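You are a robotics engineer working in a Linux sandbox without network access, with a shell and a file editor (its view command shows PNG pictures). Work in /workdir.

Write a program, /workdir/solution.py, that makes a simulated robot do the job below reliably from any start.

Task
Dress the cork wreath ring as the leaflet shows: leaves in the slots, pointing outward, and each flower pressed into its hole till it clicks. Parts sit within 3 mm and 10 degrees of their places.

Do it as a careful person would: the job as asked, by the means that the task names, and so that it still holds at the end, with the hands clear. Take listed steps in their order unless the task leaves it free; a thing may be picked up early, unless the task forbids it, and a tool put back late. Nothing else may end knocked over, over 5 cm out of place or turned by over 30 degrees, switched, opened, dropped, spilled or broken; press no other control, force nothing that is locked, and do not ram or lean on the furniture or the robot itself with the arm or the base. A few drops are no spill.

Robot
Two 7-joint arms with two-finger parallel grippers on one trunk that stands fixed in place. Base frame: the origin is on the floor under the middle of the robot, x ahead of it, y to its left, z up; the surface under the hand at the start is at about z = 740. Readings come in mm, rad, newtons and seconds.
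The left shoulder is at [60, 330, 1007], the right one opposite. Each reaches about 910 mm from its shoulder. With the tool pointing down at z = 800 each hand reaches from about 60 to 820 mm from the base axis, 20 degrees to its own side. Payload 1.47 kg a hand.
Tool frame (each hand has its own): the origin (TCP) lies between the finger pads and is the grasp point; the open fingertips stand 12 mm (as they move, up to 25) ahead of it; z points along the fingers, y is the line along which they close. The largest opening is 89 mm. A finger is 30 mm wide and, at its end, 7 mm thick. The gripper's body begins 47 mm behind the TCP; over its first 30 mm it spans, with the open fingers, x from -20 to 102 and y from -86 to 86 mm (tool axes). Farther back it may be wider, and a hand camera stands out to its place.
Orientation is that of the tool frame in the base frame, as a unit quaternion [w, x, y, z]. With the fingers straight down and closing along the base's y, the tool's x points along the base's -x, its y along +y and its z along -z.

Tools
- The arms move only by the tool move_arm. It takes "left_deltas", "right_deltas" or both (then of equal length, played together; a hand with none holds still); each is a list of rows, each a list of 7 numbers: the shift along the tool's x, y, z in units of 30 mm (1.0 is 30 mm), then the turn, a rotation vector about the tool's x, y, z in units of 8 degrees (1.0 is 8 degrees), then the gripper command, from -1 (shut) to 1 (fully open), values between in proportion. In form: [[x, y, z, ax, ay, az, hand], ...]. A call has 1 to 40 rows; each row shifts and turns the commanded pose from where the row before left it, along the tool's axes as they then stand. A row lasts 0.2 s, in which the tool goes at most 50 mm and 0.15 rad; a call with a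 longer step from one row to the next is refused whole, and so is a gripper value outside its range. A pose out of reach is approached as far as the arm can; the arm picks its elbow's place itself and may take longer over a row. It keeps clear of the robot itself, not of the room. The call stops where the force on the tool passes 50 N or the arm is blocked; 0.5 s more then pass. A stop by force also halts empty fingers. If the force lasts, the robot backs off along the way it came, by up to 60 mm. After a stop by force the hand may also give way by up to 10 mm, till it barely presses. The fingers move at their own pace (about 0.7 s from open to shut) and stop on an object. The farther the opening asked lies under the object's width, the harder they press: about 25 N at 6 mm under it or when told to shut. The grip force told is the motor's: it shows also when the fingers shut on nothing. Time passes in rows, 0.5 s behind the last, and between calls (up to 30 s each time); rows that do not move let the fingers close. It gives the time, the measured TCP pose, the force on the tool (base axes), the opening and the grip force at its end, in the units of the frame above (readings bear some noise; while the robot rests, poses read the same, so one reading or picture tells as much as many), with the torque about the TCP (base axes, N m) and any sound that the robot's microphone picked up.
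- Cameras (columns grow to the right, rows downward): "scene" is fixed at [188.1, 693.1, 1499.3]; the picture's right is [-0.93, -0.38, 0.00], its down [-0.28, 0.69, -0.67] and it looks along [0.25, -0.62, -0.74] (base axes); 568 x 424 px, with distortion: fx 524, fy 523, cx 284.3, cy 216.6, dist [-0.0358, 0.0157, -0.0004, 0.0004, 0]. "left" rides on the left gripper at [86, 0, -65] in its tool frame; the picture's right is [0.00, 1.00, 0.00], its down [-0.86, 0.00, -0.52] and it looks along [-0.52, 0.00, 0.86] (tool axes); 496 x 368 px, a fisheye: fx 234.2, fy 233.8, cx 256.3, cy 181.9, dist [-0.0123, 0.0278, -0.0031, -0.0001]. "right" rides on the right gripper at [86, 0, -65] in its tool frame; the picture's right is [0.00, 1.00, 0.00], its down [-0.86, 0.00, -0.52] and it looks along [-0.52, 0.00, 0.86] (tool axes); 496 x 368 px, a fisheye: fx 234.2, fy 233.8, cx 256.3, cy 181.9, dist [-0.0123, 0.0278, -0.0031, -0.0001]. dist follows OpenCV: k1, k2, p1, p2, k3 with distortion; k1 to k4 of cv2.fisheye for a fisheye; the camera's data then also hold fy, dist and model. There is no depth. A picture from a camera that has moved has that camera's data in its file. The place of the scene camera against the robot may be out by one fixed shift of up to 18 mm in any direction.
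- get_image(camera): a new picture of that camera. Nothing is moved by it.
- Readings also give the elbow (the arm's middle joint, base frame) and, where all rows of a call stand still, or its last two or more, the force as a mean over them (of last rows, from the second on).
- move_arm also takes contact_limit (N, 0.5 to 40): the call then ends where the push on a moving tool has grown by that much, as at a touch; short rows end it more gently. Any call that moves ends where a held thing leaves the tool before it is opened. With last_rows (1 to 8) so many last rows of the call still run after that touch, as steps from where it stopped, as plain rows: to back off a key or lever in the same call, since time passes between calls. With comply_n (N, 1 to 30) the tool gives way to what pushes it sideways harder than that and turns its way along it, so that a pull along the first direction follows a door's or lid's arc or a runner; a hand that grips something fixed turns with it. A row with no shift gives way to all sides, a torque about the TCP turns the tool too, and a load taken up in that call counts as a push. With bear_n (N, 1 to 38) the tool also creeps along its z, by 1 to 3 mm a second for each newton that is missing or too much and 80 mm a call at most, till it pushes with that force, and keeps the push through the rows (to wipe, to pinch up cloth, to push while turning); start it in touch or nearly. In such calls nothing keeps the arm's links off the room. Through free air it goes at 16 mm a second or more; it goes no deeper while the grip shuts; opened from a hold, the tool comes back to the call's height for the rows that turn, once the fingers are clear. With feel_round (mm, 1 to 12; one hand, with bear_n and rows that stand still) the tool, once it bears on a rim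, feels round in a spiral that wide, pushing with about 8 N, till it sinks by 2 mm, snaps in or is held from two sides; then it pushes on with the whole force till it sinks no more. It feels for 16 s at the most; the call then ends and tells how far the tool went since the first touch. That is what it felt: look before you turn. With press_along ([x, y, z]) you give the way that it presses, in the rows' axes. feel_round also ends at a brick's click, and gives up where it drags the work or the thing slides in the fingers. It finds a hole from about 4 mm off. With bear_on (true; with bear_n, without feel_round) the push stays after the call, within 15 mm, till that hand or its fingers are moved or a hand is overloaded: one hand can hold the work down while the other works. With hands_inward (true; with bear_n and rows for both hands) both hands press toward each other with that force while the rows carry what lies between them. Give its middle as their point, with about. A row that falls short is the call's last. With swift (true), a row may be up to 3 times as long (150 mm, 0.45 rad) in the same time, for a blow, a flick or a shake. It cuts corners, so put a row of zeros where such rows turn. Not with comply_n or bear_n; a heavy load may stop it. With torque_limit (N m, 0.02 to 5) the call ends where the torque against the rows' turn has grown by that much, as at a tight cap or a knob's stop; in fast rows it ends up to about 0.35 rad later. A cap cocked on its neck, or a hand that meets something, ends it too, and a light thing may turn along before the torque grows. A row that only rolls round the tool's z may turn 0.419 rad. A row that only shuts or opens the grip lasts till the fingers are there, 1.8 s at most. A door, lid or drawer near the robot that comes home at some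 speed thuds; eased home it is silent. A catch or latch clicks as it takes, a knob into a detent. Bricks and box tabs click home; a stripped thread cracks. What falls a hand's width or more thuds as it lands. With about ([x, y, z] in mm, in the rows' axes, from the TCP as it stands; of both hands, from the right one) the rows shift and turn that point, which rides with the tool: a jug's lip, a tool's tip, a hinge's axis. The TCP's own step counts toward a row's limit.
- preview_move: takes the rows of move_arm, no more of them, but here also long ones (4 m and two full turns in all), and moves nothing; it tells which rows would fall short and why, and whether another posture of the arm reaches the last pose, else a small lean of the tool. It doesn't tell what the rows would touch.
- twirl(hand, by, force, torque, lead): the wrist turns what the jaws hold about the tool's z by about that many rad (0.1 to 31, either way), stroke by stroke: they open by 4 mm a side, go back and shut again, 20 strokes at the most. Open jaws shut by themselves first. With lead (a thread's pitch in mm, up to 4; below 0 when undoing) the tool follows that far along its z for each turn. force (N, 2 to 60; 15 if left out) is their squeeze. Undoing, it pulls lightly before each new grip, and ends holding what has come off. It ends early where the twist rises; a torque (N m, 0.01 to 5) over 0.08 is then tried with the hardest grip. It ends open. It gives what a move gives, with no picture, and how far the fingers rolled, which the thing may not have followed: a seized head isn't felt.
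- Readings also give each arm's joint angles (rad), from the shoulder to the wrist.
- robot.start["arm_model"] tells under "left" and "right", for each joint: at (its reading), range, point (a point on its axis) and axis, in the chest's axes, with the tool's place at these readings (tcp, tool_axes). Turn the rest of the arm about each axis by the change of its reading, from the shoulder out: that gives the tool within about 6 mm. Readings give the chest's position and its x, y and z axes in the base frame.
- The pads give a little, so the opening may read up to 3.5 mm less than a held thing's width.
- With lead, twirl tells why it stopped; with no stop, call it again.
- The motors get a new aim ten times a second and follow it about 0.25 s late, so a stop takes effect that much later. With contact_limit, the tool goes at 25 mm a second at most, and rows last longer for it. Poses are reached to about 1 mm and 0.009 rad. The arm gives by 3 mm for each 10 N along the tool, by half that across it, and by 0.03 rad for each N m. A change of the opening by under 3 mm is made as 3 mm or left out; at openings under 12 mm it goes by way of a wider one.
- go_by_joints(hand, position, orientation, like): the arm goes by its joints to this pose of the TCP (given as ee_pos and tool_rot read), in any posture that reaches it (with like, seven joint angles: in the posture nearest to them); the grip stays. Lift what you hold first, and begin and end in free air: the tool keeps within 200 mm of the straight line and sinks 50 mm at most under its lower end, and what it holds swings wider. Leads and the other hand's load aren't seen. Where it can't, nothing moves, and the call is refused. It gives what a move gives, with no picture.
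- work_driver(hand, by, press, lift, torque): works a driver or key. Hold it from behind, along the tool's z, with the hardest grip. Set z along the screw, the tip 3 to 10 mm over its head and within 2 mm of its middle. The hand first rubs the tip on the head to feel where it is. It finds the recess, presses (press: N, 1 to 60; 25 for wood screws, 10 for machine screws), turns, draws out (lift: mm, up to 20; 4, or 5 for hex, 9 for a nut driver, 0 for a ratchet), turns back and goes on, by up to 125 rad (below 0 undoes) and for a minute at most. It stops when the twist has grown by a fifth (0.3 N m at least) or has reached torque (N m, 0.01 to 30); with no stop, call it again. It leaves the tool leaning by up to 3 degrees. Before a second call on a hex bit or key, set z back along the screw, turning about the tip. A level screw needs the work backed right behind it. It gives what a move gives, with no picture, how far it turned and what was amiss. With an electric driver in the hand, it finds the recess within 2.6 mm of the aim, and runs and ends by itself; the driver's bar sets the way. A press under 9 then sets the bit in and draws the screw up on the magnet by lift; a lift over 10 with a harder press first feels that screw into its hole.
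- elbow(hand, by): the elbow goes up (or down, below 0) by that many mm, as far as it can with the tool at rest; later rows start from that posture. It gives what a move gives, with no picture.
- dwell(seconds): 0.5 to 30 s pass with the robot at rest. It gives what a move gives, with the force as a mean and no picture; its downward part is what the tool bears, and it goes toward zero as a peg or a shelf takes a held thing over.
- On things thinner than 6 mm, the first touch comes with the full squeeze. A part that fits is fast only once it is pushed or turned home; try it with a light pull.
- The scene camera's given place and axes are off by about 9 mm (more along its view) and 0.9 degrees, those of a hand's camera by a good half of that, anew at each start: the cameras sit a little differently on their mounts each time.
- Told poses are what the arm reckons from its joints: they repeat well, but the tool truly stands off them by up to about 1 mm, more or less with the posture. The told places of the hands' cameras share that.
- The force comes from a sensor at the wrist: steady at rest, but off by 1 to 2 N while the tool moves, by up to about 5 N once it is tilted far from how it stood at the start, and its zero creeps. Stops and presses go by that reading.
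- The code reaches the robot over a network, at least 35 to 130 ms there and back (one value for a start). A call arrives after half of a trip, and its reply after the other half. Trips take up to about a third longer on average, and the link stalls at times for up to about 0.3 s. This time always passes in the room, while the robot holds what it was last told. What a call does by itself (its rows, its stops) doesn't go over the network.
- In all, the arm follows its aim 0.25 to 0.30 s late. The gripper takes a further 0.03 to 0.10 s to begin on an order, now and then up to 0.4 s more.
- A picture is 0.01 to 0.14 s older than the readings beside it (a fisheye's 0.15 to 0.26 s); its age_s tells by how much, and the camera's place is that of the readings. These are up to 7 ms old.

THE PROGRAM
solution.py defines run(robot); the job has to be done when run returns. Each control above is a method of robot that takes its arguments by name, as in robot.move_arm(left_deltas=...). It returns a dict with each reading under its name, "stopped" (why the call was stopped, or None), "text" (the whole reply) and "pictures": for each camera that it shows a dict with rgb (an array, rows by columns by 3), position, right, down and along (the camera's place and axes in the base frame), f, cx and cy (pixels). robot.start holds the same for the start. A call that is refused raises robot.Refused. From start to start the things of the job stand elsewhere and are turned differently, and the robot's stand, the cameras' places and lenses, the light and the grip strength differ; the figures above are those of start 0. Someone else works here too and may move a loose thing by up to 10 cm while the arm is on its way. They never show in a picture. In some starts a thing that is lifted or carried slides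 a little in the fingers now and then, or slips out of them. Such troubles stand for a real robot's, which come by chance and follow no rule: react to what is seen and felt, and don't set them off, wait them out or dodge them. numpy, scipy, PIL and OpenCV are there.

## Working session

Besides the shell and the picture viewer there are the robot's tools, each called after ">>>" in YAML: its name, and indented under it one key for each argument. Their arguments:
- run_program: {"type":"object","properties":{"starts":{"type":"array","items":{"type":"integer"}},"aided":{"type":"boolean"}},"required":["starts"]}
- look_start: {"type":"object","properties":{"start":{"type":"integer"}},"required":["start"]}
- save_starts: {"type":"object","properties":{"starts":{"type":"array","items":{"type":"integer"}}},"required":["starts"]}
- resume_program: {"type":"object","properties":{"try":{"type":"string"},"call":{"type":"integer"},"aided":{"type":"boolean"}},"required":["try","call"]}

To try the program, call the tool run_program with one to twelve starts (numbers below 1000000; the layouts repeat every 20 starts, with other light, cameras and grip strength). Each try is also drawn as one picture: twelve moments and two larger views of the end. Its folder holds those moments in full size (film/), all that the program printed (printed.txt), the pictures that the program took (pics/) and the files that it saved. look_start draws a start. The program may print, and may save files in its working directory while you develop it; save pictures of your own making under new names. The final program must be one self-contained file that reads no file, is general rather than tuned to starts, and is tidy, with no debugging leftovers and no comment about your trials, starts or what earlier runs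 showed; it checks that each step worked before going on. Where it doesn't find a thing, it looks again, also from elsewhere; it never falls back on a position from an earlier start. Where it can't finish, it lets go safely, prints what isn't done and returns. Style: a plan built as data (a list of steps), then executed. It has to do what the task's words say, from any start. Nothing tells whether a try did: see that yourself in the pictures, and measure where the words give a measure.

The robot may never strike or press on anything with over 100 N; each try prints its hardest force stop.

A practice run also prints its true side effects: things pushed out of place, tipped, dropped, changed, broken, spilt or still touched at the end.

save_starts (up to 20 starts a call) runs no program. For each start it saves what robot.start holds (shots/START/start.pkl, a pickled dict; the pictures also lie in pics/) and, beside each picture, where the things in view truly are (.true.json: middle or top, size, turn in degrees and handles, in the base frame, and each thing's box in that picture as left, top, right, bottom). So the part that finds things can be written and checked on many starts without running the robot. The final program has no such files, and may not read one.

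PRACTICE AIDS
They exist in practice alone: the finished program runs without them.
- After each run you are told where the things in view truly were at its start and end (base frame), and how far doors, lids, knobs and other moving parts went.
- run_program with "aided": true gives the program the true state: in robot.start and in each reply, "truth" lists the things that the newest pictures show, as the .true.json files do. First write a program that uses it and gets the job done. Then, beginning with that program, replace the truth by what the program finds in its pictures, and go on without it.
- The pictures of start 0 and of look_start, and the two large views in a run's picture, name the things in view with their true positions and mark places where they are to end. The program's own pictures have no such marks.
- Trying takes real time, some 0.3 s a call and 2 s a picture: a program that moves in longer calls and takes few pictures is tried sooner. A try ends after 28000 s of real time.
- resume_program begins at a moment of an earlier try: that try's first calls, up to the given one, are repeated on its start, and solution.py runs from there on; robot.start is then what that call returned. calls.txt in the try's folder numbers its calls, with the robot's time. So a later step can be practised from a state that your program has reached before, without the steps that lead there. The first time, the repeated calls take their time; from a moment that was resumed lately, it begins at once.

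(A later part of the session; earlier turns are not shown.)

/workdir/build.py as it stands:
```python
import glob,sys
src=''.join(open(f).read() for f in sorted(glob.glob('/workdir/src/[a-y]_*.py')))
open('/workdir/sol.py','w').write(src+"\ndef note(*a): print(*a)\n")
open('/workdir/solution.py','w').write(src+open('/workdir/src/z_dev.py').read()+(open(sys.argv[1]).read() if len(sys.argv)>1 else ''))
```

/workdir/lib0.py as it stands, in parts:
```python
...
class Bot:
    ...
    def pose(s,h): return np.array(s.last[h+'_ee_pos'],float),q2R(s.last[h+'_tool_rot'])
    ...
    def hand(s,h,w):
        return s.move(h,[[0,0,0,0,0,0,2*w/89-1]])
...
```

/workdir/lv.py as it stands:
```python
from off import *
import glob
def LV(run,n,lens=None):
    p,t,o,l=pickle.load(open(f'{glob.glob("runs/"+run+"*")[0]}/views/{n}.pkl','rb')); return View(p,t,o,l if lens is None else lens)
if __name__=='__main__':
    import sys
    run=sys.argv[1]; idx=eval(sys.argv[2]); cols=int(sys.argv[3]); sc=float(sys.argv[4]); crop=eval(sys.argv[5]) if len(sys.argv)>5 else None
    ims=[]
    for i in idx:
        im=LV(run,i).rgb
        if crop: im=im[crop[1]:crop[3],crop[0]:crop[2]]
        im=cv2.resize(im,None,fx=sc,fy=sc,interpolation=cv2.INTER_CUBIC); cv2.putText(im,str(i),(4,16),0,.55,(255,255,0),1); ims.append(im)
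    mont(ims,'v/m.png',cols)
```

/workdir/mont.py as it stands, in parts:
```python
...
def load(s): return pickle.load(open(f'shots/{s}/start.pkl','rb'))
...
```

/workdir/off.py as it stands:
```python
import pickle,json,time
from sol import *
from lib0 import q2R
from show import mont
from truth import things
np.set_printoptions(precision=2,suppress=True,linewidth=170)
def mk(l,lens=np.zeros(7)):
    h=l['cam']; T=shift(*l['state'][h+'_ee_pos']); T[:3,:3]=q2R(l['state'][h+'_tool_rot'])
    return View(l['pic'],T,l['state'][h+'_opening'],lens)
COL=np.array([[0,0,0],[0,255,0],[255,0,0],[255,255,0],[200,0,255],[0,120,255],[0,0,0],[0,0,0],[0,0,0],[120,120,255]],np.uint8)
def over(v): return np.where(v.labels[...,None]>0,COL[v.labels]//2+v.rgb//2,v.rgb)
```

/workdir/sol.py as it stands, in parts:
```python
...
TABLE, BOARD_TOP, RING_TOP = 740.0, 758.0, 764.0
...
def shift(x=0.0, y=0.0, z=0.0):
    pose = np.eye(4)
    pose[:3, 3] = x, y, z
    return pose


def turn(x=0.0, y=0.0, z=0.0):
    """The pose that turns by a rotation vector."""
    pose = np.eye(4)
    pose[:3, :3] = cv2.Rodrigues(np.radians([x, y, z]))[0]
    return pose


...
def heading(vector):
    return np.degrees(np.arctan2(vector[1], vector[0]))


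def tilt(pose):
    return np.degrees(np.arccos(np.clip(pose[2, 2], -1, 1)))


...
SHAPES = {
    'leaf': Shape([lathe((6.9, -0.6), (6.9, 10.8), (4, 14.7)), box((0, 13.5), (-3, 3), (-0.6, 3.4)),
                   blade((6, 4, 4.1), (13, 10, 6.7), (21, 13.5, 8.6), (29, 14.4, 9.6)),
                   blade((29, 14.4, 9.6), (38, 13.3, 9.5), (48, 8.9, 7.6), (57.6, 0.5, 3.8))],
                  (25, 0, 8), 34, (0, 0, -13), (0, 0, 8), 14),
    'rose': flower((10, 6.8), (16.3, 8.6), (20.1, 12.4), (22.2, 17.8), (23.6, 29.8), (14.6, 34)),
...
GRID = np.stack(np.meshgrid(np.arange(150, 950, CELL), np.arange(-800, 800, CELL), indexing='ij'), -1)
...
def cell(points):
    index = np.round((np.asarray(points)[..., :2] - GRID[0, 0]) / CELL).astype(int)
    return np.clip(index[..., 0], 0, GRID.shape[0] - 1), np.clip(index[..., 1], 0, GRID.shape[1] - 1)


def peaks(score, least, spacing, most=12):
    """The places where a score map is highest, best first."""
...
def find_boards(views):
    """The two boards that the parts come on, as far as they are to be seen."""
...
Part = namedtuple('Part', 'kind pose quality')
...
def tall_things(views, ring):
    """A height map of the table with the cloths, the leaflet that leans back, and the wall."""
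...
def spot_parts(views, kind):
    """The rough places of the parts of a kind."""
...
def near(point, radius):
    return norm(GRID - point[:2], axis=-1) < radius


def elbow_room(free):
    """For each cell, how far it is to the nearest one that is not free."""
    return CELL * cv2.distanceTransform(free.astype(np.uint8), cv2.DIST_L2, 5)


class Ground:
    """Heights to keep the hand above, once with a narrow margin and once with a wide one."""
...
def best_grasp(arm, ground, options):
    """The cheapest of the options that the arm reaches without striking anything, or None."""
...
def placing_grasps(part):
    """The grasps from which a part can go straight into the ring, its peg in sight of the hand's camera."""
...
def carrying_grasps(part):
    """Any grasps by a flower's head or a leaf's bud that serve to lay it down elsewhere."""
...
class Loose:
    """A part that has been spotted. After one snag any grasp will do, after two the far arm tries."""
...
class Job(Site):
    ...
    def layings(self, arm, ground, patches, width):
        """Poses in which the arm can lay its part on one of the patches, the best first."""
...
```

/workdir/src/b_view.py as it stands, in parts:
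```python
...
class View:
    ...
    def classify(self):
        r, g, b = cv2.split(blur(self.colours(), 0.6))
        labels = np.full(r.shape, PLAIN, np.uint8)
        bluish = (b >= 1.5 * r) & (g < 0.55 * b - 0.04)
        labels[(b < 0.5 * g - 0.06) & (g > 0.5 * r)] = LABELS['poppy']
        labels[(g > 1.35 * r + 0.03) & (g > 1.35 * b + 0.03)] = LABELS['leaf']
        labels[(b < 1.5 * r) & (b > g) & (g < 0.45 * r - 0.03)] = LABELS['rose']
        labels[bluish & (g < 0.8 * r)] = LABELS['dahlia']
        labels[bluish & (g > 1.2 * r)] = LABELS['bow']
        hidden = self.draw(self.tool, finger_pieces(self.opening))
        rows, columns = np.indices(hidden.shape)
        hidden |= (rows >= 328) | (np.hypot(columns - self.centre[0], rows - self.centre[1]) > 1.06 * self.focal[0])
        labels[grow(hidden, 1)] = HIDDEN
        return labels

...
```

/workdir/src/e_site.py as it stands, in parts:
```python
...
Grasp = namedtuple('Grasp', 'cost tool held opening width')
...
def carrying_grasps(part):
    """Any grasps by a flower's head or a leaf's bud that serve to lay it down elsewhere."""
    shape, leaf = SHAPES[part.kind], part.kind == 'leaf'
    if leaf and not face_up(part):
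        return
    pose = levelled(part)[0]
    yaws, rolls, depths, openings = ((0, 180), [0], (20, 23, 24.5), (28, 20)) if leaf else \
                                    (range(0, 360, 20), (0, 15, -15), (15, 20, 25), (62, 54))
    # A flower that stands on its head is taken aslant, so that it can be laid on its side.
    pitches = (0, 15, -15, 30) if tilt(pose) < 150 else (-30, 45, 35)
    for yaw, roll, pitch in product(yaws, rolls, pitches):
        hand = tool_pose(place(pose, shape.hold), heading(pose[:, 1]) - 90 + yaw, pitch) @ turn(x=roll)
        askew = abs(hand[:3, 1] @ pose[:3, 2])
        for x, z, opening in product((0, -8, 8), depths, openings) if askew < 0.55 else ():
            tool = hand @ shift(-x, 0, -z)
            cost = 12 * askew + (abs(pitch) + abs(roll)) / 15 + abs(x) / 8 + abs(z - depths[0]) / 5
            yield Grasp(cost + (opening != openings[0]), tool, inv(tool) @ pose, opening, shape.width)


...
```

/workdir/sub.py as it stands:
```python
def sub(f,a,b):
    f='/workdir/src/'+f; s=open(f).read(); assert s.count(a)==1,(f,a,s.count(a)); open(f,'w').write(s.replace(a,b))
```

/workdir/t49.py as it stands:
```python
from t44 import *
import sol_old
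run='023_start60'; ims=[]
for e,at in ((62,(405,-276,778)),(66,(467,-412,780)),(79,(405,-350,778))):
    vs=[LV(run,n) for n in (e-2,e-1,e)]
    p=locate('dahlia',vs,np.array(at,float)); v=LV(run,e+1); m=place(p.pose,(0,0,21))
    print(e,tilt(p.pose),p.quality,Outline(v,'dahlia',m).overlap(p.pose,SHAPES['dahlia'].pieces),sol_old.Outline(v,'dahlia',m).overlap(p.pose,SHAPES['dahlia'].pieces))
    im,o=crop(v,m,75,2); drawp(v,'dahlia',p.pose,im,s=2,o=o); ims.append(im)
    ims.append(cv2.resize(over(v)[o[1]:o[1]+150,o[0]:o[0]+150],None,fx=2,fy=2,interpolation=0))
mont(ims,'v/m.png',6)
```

```bash
cd /workdir; cat > e1.py <<'E'
from sub import sub
sub('b_view.py','(b >= 1.5 * r)','(b >= 1.25 * r)')
sub('b_view.py','(b < 1.5 * r)','(b < 1.25 * r)')
sub('e_site.py','''        askew = abs(hand[:3, 1] @ pose[:3, 2])
''','''        askew = abs(hand[:3, 1] @ pose[:3, 2])
        spun = pose if leaf else pose @ turn(z=heading((inv(pose) @ hand)[:, 1]) - 90)  # a flower is round
''')
sub('e_site.py','yield Grasp(cost + (opening != openings[0]), tool, inv(tool) @ pose, opening, shape.width)','yield Grasp(cost + (opening != openings[0]), tool, inv(tool) @ spun, opening, shape.width)')
E
python3 e1.py; python3 build.py; python3 t49.py; cat t43.py | head -30
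```

```text
62 0.012914145628472753 0.9482849604221636 [848   7 176] [848   7 176]
66 54.287223791664694 0.8792899408284024 [271  49  75] [271  49  69]
79 0.005744480509583635 0.9484425349087003 [820   2 203] [820   2 203]
from lv import *
import sol
st=pickle.load(open('shots/11/start.pkl','rb'))
class R: start=st
J=Job(R); arm=J.arms[0]
run='021_start51'
vs=[LV(run,n) for n in range(12,20)]
J.ring=shift(454,134,764); J.boards=find_boards(vs); J.tall=tall_things(vs,J.ring); arm.ground=Ground(J.tall)
ims=[]
for e in (36,42,48):
    vs=[LV(run,n) for n in (e-2,e-1,e)]
    part=locate('leaf',vs,np.array([525,590,755.])); g=J.surroundings(part,vs)
    for o in passing_grasps(part):
        pts=place(o.tool,hand_points(o.opening,o.width)); d=pts[:,2]-g.narrow[cell(pts)]; k=d.argmin()
        print(e,tool_angles(o.tool).round(),o.opening,arm.works_at(o.tool),round(arm.stretch(o.tool)),pts[k].round(),g.narrow[cell(pts[k])])
    im=cv2.applyColorMap(np.clip((g.narrow-740)*4,0,255).astype(np.uint8),2)
    for p in place(part.pose,np.vstack(SHAPES['leaf'].pieces)): im[cell(p)]=255
    ims.append(cv2.resize(im[60:260,440:640][::-1,::-1],(368,368),interpolation=0)); ims.append(vs[1].rgb[:,64:432])
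mont(ims,'v/m.png',4)
```

```bash
cd /workdir; cat > t51.py <<'E'
from lv import *
import sol,sys,collections
rng=np.random.default_rng(1)
for run,sh,ring in (('023_start75',15,(536,-79)),('023_start60',0,(405,-29)),('022_start71',11,(454,134))):
    st=pickle.load(open(f'shots/{sh}/start.pkl','rb'))
    class R: start=st
    J=Job(R)
    vs=[LV(run,n) for n in range(12,20)]
    J.ring=shift(*ring,764); J.boards=find_boards(vs); J.tall=tall_things(vs,J.ring)
    allloose=[Loose(kind, middle) for kind in SHAPES if kind!='leaf' for middle in spot_parts(vs, kind)]
    for a in J.arms: a.ground=Ground(J.tall)
    for trial in range(14):
        J.loose=list(allloose[:int(rng.integers(0,8))])
        while True:
            p=np.r_[rng.uniform(280,680),rng.uniform(-520,300)]
            H=J.heights(J.loose)
            if H[near(p,30)].max()==H[near(p,30)].min()<=758: break
        t=[180,88][trial%2]; z=H[cell(p)]+{180:36,88:22}[t]
        pose=shift(*p,z)@turn(z=rng.uniform(0,360))@turn(y=t); out=[]
        for k in range(5):
            part=Part('rose',pose,1); arm=J.arms[int(pose[1,3]<ring[1])]; g=Ground(J.heights(J.loose))
            if best_grasp(arm,g,placing_grasps(part)): out.append('OK'); break
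            gr=best_grasp(arm,g,carrying_grasps(part))
            if gr is None: out.append('NOGRASP'); break
            arm.load='rose',gr.held
            heights=J.heights(J.loose); ground, room = Ground(heights), elbow_room(heights == BOARD_TOP)
            handy = np.minimum(room, 50) - abs(norm(GRID - arm.shoulder[:2], axis=-1) - 440) / 20
            patches = [(*at, BOARD_TOP) for at in peaks(handy * (room > 28), 0, 45, 8)]
            t0=time.time()
            lay = next(chain(*(J.layings(arm, ground, places, 44) for places in (patches, [(*J.ring[:2, 3], TABLE)]))), None)
            if lay is None: out.append('NOROOM'); break
            tl=tilt(lay); out.append(f'{180-tilt(gr.tool):.0f}>{tl:.0f}({time.time()-t0:.0f}s)')
            tl=54 if tl<80 else 88 if tl<121 else 180
            pose=shift(*lay[:2,3],758+{54:9,88:22,180:36}[tl])@turn(z=heading(lay[:,2]))@turn(y=tl)
        print(run,p.round(),t,out)
E
time python3 t51.py
```

```text
board [507.5 240. ] 0.0 0.8119503855705261
board [ 507.5 -397.5] 0.0 0.7851999998092651
023_start75 [ 660. -402.] 180 ['35>104(0s)', '0>54(0s)', 'OK']
023_start75 [ 405. -173.] 88 ['15>54(0s)', 'OK']
023_start75 [ 334. -189.] 180 ['30>104(0s)', '0>54(0s)', 'OK']
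023_start75 [385.  95.] 88 ['0>54(0s)', 'OK']
023_start75 [672. 269.] 180 ['35>104(0s)', '0>54(0s)', 'OK']
023_start75 [344. 275.] 88 ['15>70(0s)', 'OK']
023_start75 [525. 232.] 180 ['30>104(0s)', '0>54(0s)', 'OK']
023_start75 [305.   6.] 88 ['0>54(0s)', 'OK']
023_start75 [ 581. -399.] 180 ['30>104(0s)', '0>54(0s)', 'OK']
023_start75 [ 357. -453.] 88 ['0>54(0s)', 'OK']
023_start75 [366.   4.] 180 ['30>104(0s)', '0>54(0s)', 'OK']
023_start75 [ 665. -397.] 88 ['0>54(0s)', 'OK']
023_start75 [290.  32.] 180 ['30>104(0s)', '0>54(0s)', 'OK']
023_start75 [ 385. -175.] 88 ['0>54(0s)', 'OK']
board [405.  287.5] 0.0 0.6661140322685242
board [ 405. -350.] 0.0 0.7759271860122681
023_start60 [ 542. -166.] 180 ['30>104(0s)', '0>54(0s)', 'OK']
023_start60 [533. 144.] 88 ['0>54(0s)', 'OK']
023_start60 [359. 297.] 180 ['30>104(0s)', '0>54(0s)', 'OK']
023_start60 [ 559. -414.] 88 ['0>54(0s)', 'OK']
023_start60 [ 546. -146.] 180 ['30>104(0s)', '0>54(0s)', 'OK']
023_start60 [ 427. -430.] 88 ['0>54(0s)', 'OK']
023_start60 [590. 129.] 180 ['35>104(0s)', '0>54(0s)', 'OK']
023_start60 [ 556. -110.] 88 ['0>54(0s)', 'OK']
023_start60 [ 365. -411.] 180 ['30>104(0s)', '0>54(0s)', 'OK']
023_start60 [ 594. -278.] 88 ['0>54(0s)', 'OK']
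023_start60 [340. 271.] 180 ['30>104(0s)', '0>54(0s)', 'OK']
023_start60 [ 355. -198.] 88 ['0>54(0s)', 'OK']
023_start60 [436. 279.] 180 ['30>104(0s)', '0>54(0s)', 'OK']
023_start60 [557. -92.] 88 ['15>54(0s)', 'OK']
board [397.5 430. ] -1.5 0.8062214851379395
board [ 405. -200.] 0.0 0.7964694499969482
022_start71 [ 656. -355.] 180 ['30>104(0s)', '0>54(0s)', 'OK']
022_start71 [ 583. -225.] 88 ['0>54(0s)', 'OK']
022_start71 [ 669. -286.] 180 ['35>104(0s)', '0>54(0s)', 'OK']
022_start71 [ 457. -348.] 88 ['0>54(0s)', 'OK']
022_start71 [ 471. -415.] 180 ['30>104(0s)', '0>54(0s)', 'OK']
022_start71 [ 593. -314.] 88 ['0>54(0s)', 'OK']
022_start71 [550. -52.] 180 ['35>104(0s)', '0>54(0s)', 'OK']
022_start71 [ 484. -402.] 88 ['15>54(0s)', 'OK']
022_start71 [ 334. -482.] 180 ['30>104(0s)', '0>54(0s)', 'OK']
022_start71 [ 327. -225.] 88 ['0>54(0s)', 'OK']
022_start71 [ 395. -440.] 180 ['35>104(0s)', '0>54(0s)', 'OK']
022_start71 [540. -23.] 88 ['0>54(0s)', 'OK']
022_start71 [ 434. -504.] 180 ['35>104(0s)', '0>54(0s)', 'OK']
022_start71 [ 367. -180.] 88 ['0>54(0s)', 'OK']
real	1m0.772s
user	0m58.467s
sys	0m2.674s
```

```bash
cd /workdir; python3 build.py tail5.py
```

```text
(no output)
```

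>>> run_program:
  starts: [75,61]
  aided: true

```text
start 75: the program ran to its end; ended at 745 s after 485 calls; force stops 0; side effects: none; picture: runs/024_start75/film.png
truly, at the start (base frame, mm): cork wreath ring middle [536.0, -79.0, 757.0], turned 24.0 degrees; leaf pick middle [415.0, 300.0, 759.0], turned -90.0 degrees; leaf pick middle [330.0, 153.0, 751.0], turned -109.0 degrees; leaf pick middle [355.0, 381.0, 747.0], turned 150.0 degrees; leaf pick middle [355.0, 273.0, 747.0], turned -122.0 degrees; leaf pick middle [535.0, 300.0, 759.0], turned -90.0 degrees; leaf pick middle [535.0, 193.0, 759.0], turned -90.0 degrees; leaf pick middle [595.0, 300.0, 759.0], turned -90.0 degrees; leaf pick middle [624.0, 160.0, 754.0], turned 146.0 degrees; paper rose middle [414.0, -568.0, 765.0], turned 139.0 degrees; paper poppy middle [580.0, -325.0, 769.0], turned -50.0 degrees; paper dahlia middle [372.0, -489.0, 756.0], turned 125.0 degrees; paper poppy middle [588.0, -565.0, 765.0], turned -4.0 degrees; paper rose middle [430.0, -325.0, 769.0], turned 70.0 degrees; paper dahlia middle [505.0, -400.0, 769.0], turned 110.0 degrees; paper poppy middle [580.0, -475.0, 769.0], turned 150.0 degrees
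truly, at the end (base frame, mm): cork wreath ring middle [537.0, -77.0, 757.0], turned 23.0 degrees; leaf pick middle [415.0, 300.0, 759.0], turned -90.0 degrees; leaf pick middle [330.0, 153.0, 751.0], turned -109.0 degrees; leaf pick middle [355.0, 381.0, 747.0], turned 150.0 degrees; leaf pick middle [355.0, 273.0, 747.0], turned -122.0 degrees; leaf pick middle [535.0, 300.0, 759.0], turned -90.0 degrees; leaf pick middle [535.0, 193.0, 759.0], turned -90.0 degrees; leaf pick middle [595.0, 300.0, 759.0], turned -90.0 degrees; leaf pick middle [624.0, 160.0, 754.0], turned 146.0 degrees; paper rose middle [414.0, -568.0, 765.0], turned 139.0 degrees; paper poppy middle [580.0, -325.0, 769.0], turned -50.0 degrees; paper dahlia middle [372.0, -489.0, 756.0], turned 125.0 degrees; paper poppy middle [588.0, -565.0, 765.0], turned -4.0 degrees; paper rose middle [499.0, 12.0, 775.0], turned 108.0 degrees; paper dahlia middle [454.0, -27.0, 775.0], turned -127.0 degrees; paper poppy middle [559.0, 17.0, 775.0], turned -168.0 degrees

start 61: the program ran to its end; ended at 728 s after 458 calls; force stops 0; side effects: none; picture: runs/024_start61/film.png
truly, at the start (base frame, mm): cork wreath ring middle [413.0, 34.0, 757.0], turned -97.0 degrees; leaf pick middle [296.0, 386.0, 759.0], turned 25.0 degrees; leaf pick middle [309.0, 282.0, 759.0], turned -92.0 degrees; leaf pick middle [264.0, 482.0, 747.0], turned 159.0 degrees; leaf pick middle [553.0, 467.0, 747.0], turned 7.0 degrees; leaf pick middle [433.0, 384.0, 759.0], turned -92.0 degrees; leaf pick middle [429.0, 277.0, 759.0], turned -92.0 degrees; leaf pick middle [493.0, 382.0, 759.0], turned -92.0 degrees; leaf pick middle [489.0, 275.0, 759.0], turned -92.0 degrees; paper rose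 middle [286.0, -466.0, 765.0], turned 82.0 degrees; paper poppy middle [496.0, -198.0, 769.0], turned -42.0 degrees; paper dahlia middle [385.0, -446.0, 765.0], turned -87.0 degrees; paper poppy middle [441.0, -357.0, 769.0], turned 38.0 degrees; paper rose middle [292.0, -373.0, 762.0], turned 97.0 degrees; paper dahlia middle [432.0, -282.0, 769.0], turned 118.0 degrees; paper poppy middle [476.0, -443.0, 765.0], turned -75.0 degrees
truly, at the end (base frame, mm): cork wreath ring middle [414.0, 36.0, 757.0], turned -96.0 degrees; leaf pick middle [296.0, 386.0, 759.0], turned 25.0 degrees; leaf pick middle [309.0, 282.0, 759.0], turned -92.0 degrees; leaf pick middle [264.0, 482.0, 747.0], turned 159.0 degrees; leaf pick middle [553.0, 467.0, 747.0], turned 7.0 degrees; leaf pick middle [433.0, 384.0, 759.0], turned -92.0 degrees; leaf pick middle [429.0, 277.0, 759.0], turned -92.0 degrees; leaf pick middle [493.0, 382.0, 759.0], turned -92.0 degrees; leaf pick middle [489.0, 275.0, 759.0], turned -92.0 degrees; paper rose middle [511.0, 25.0, 775.0], turned 178.0 degrees; paper poppy middle [496.0, -198.0, 769.0], turned -43.0 degrees; paper dahlia middle [385.0, -446.0, 765.0], turned -87.0 degrees; paper poppy middle [486.0, -30.0, 775.0], turned 173.0 degrees; paper rose middle [292.0, -373.0, 762.0], turned 97.0 degrees; paper dahlia middle [508.0, -326.0, 774.0], turned 151.0 degrees; paper poppy middle [476.0, -443.0, 765.0], turned -75.0 degrees
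```

```bash
cd /workdir; for d in runs/024*; do echo $d; grep -v -E 'push|held|calib|board|ring |loose|still|grip ' $d/log.txt | cut -c1-130 | head -36; cat $d/stops.txt | grep -v click | cut -c1-200 | head -5; done
```

```text
runs/024_start61
125s p22 part rose [285.3 -466.6 754.5] 0.03 0.00 -141.23 0.97 (0.01 [9.0 15.6 150.0])
156s p23 laid [500.0 -315.0 779.4] 54.00 30.00 0.86
174s p26 flipgrasp None
174s p26 flip failed 'NoneType' object has no attribute 'opening'
244s p40 part rose [484.4 -323.7 767.3] 54.16 0.06 33.00 0.96 (0.75 [-19.7 30.3 33.0])
259s p41 detour [507.1 -308.9 894.9] [509.1 23.7 895.0]
269s p42 try hole 5 0
284s p42 detour [511.5 29.0 870.0] [428.9 -476.1 870.0]
298s p45 part poppy [441.0 -357.7 758.1] 0.04 -0.00 110.69 0.97 (0.13 [9.0 15.6 150.0])
324s p46 laid [500.0 -330.0 779.4] 54.00 150.00 0.60
341s p49 flipgrasp [16.7 28.5 149.7]
376s p50 laid [500.0 -330.0 782.2] 138.00 -60.00 -2.91
390s p53 part poppy [508.4 -345.7 791.9] 179.99 0.00 150.00 0.94 None
423s p54 laid [500.0 -330.0 783.9] 104.00 60.00 -2.50
440s p57 part poppy [479.8 -365.6 766.4] 54.51 -0.01 60.67 0.96 (1.07 [-31.8 17.9 60.7])
476s p59 try hole 4 0
487s p60 try hole 4 1
497s p61 try hole 4 2
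522s p64 part dahlia [431.0 -283.0 758.3] 0.01 0.00 -129.19 0.95 (0.18 [9.0 15.6 150.0])
547s p65 laid [500.0 -330.0 781.4] 54.00 150.00 -0.78
565s p68 flipgrasp [13.8 30.0 155.2]
578s p69 flip failed there is no room to lay the dahlia down
595s p69 laid [500.0 -330.0 781.4] 54.00 -150.00 -2.93
666s p81 part dahlia [421.2 -208.6 758.4] 0.01 -0.00 78.02 0.96 (0.02 [-4.7 17.4 -165.0])
693s p83 try hole 6 0
704s p84 try hole 6 1
runs/024_start75
118s p22 part rose [430.8 -324.8 758.0] 0.01 0.00 -0.40 0.98 (0.00 [0.0 18.0 180.0])
144s p23 laid [462.5 -460.0 779.4] 54.00 -150.00 1.00
160s p26 flipgrasp [-21.5 39.5 28.5]
195s p27 laid [462.5 -460.0 780.3] 138.00 -60.00 -1.53
212s p30 part rose [470.5 -472.8 790.6] 179.94 -0.00 -111.73 0.87 None
243s p31 laid [462.5 -460.0 783.0] 104.00 30.00 -1.77
260s p34 part rose [426.4 -482.2 767.1] 54.30 0.07 31.73 0.97 (0.64 [-19.1 30.9 31.7])
295s p36 try hole 5 0
319s p39 part poppy [581.0 -475.0 758.0] 0.06 0.00 -157.69 0.94 (0.00 [4.6 17.3 165.0])
346s p40 laid [462.5 -460.0 779.4] 54.00 -150.00 0.64
362s p43 flipgrasp [-23.5 38.3 31.6]
398s p44 laid [462.5 -460.0 782.2] 138.00 -60.00 -3.83
412s p47 part poppy [471.2 -474.6 791.7] 179.99 -0.00 -99.34 0.94 None
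441s p48 laid [462.5 -460.0 783.9] 104.00 30.00 -1.21
456s p51 part poppy [434.6 -470.8 778.3] 88.57 -0.00 28.64 0.95 None
480s p52 laid [462.5 -460.0 779.4] 54.00 30.00 -0.84
497s p55 part poppy [447.0 -469.6 766.2] 54.31 -0.07 28.04 0.96 (0.67 [-17.1 32.0 28.0])
533s p57 try hole 4 0
561s p60 part dahlia [506.0 -399.2 757.6] 0.01 -0.00 35.99 0.95 (0.03 [4.7 17.4 165.0])
588s p61 laid [500.0 -340.0 781.4] 54.00 -150.00 -1.20
604s p64 flipgrasp [-19.6 40.5 25.8]
638s p65 laid [500.0 -340.0 776.8] 134.00 -90.00 7.66
653s p68 part dahlia [500.5 -365.0 791.4] 179.99 -0.00 -19.62 0.91 None
679s p69 laid [500.0 -340.0 779.2] 104.00 -60.00 2.50
693s p72 part dahlia [481.0 -303.7 765.6] 54.19 -0.02 -58.16 0.92 (1.11 [30.7 19.1 -58.2])
722s p74 try hole 6 0cat: runs/024_start61/stops.txt: No such file or directory
cat: runs/024_start75/stops.txt: No such file or directory
```

```bash
cd /workdir; python3 build.py; cat stats.py
```

```text
import sys,glob,re,numpy as np
def vec(s): return [np.array(v.split(),float) for v in re.findall(r'\[([^\]]*)\]',s)]
for d in sorted(glob.glob(f'runs/{sys.argv[1]}*')):
    rows=[];cur=None
    for l in open(d+'/log.txt'):
        w=l.split()
        if w[2]=='try':
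            if w[5]=='0': cur=dict(kind=w[3],p=[],n=0); rows.append(cur)
            cur['n']=int(w[5])+1; cur['p'].append([])
        if w[2]=='push': cur['p'][-1].append(vec(l)[0])
        if w[2]=='check': cur['c']=vec(l)[0]; cur['q']=float(w[-1])
    print(d)
    for k in('slot','hole'):
        R=[r for r in rows if r['kind']==k]
        print(' ',k,'tries',''.join(str(r['n']) for r in R),'| z',' '.join(f"{r['p'][-1][-1][2]:.1f}" for r in R),'| chk',' '.join(f"{np.linalg.norm(r['c']):.1f}" for r in R if 'c' in r),'| q',min([r['q'] for r in R if 'c' in r],default=0))
        if len(sys.argv)>2:
            for r in R:
                if r['n']>1: print('     ',[ [p[-1].tolist()] for p in r['p']])
```

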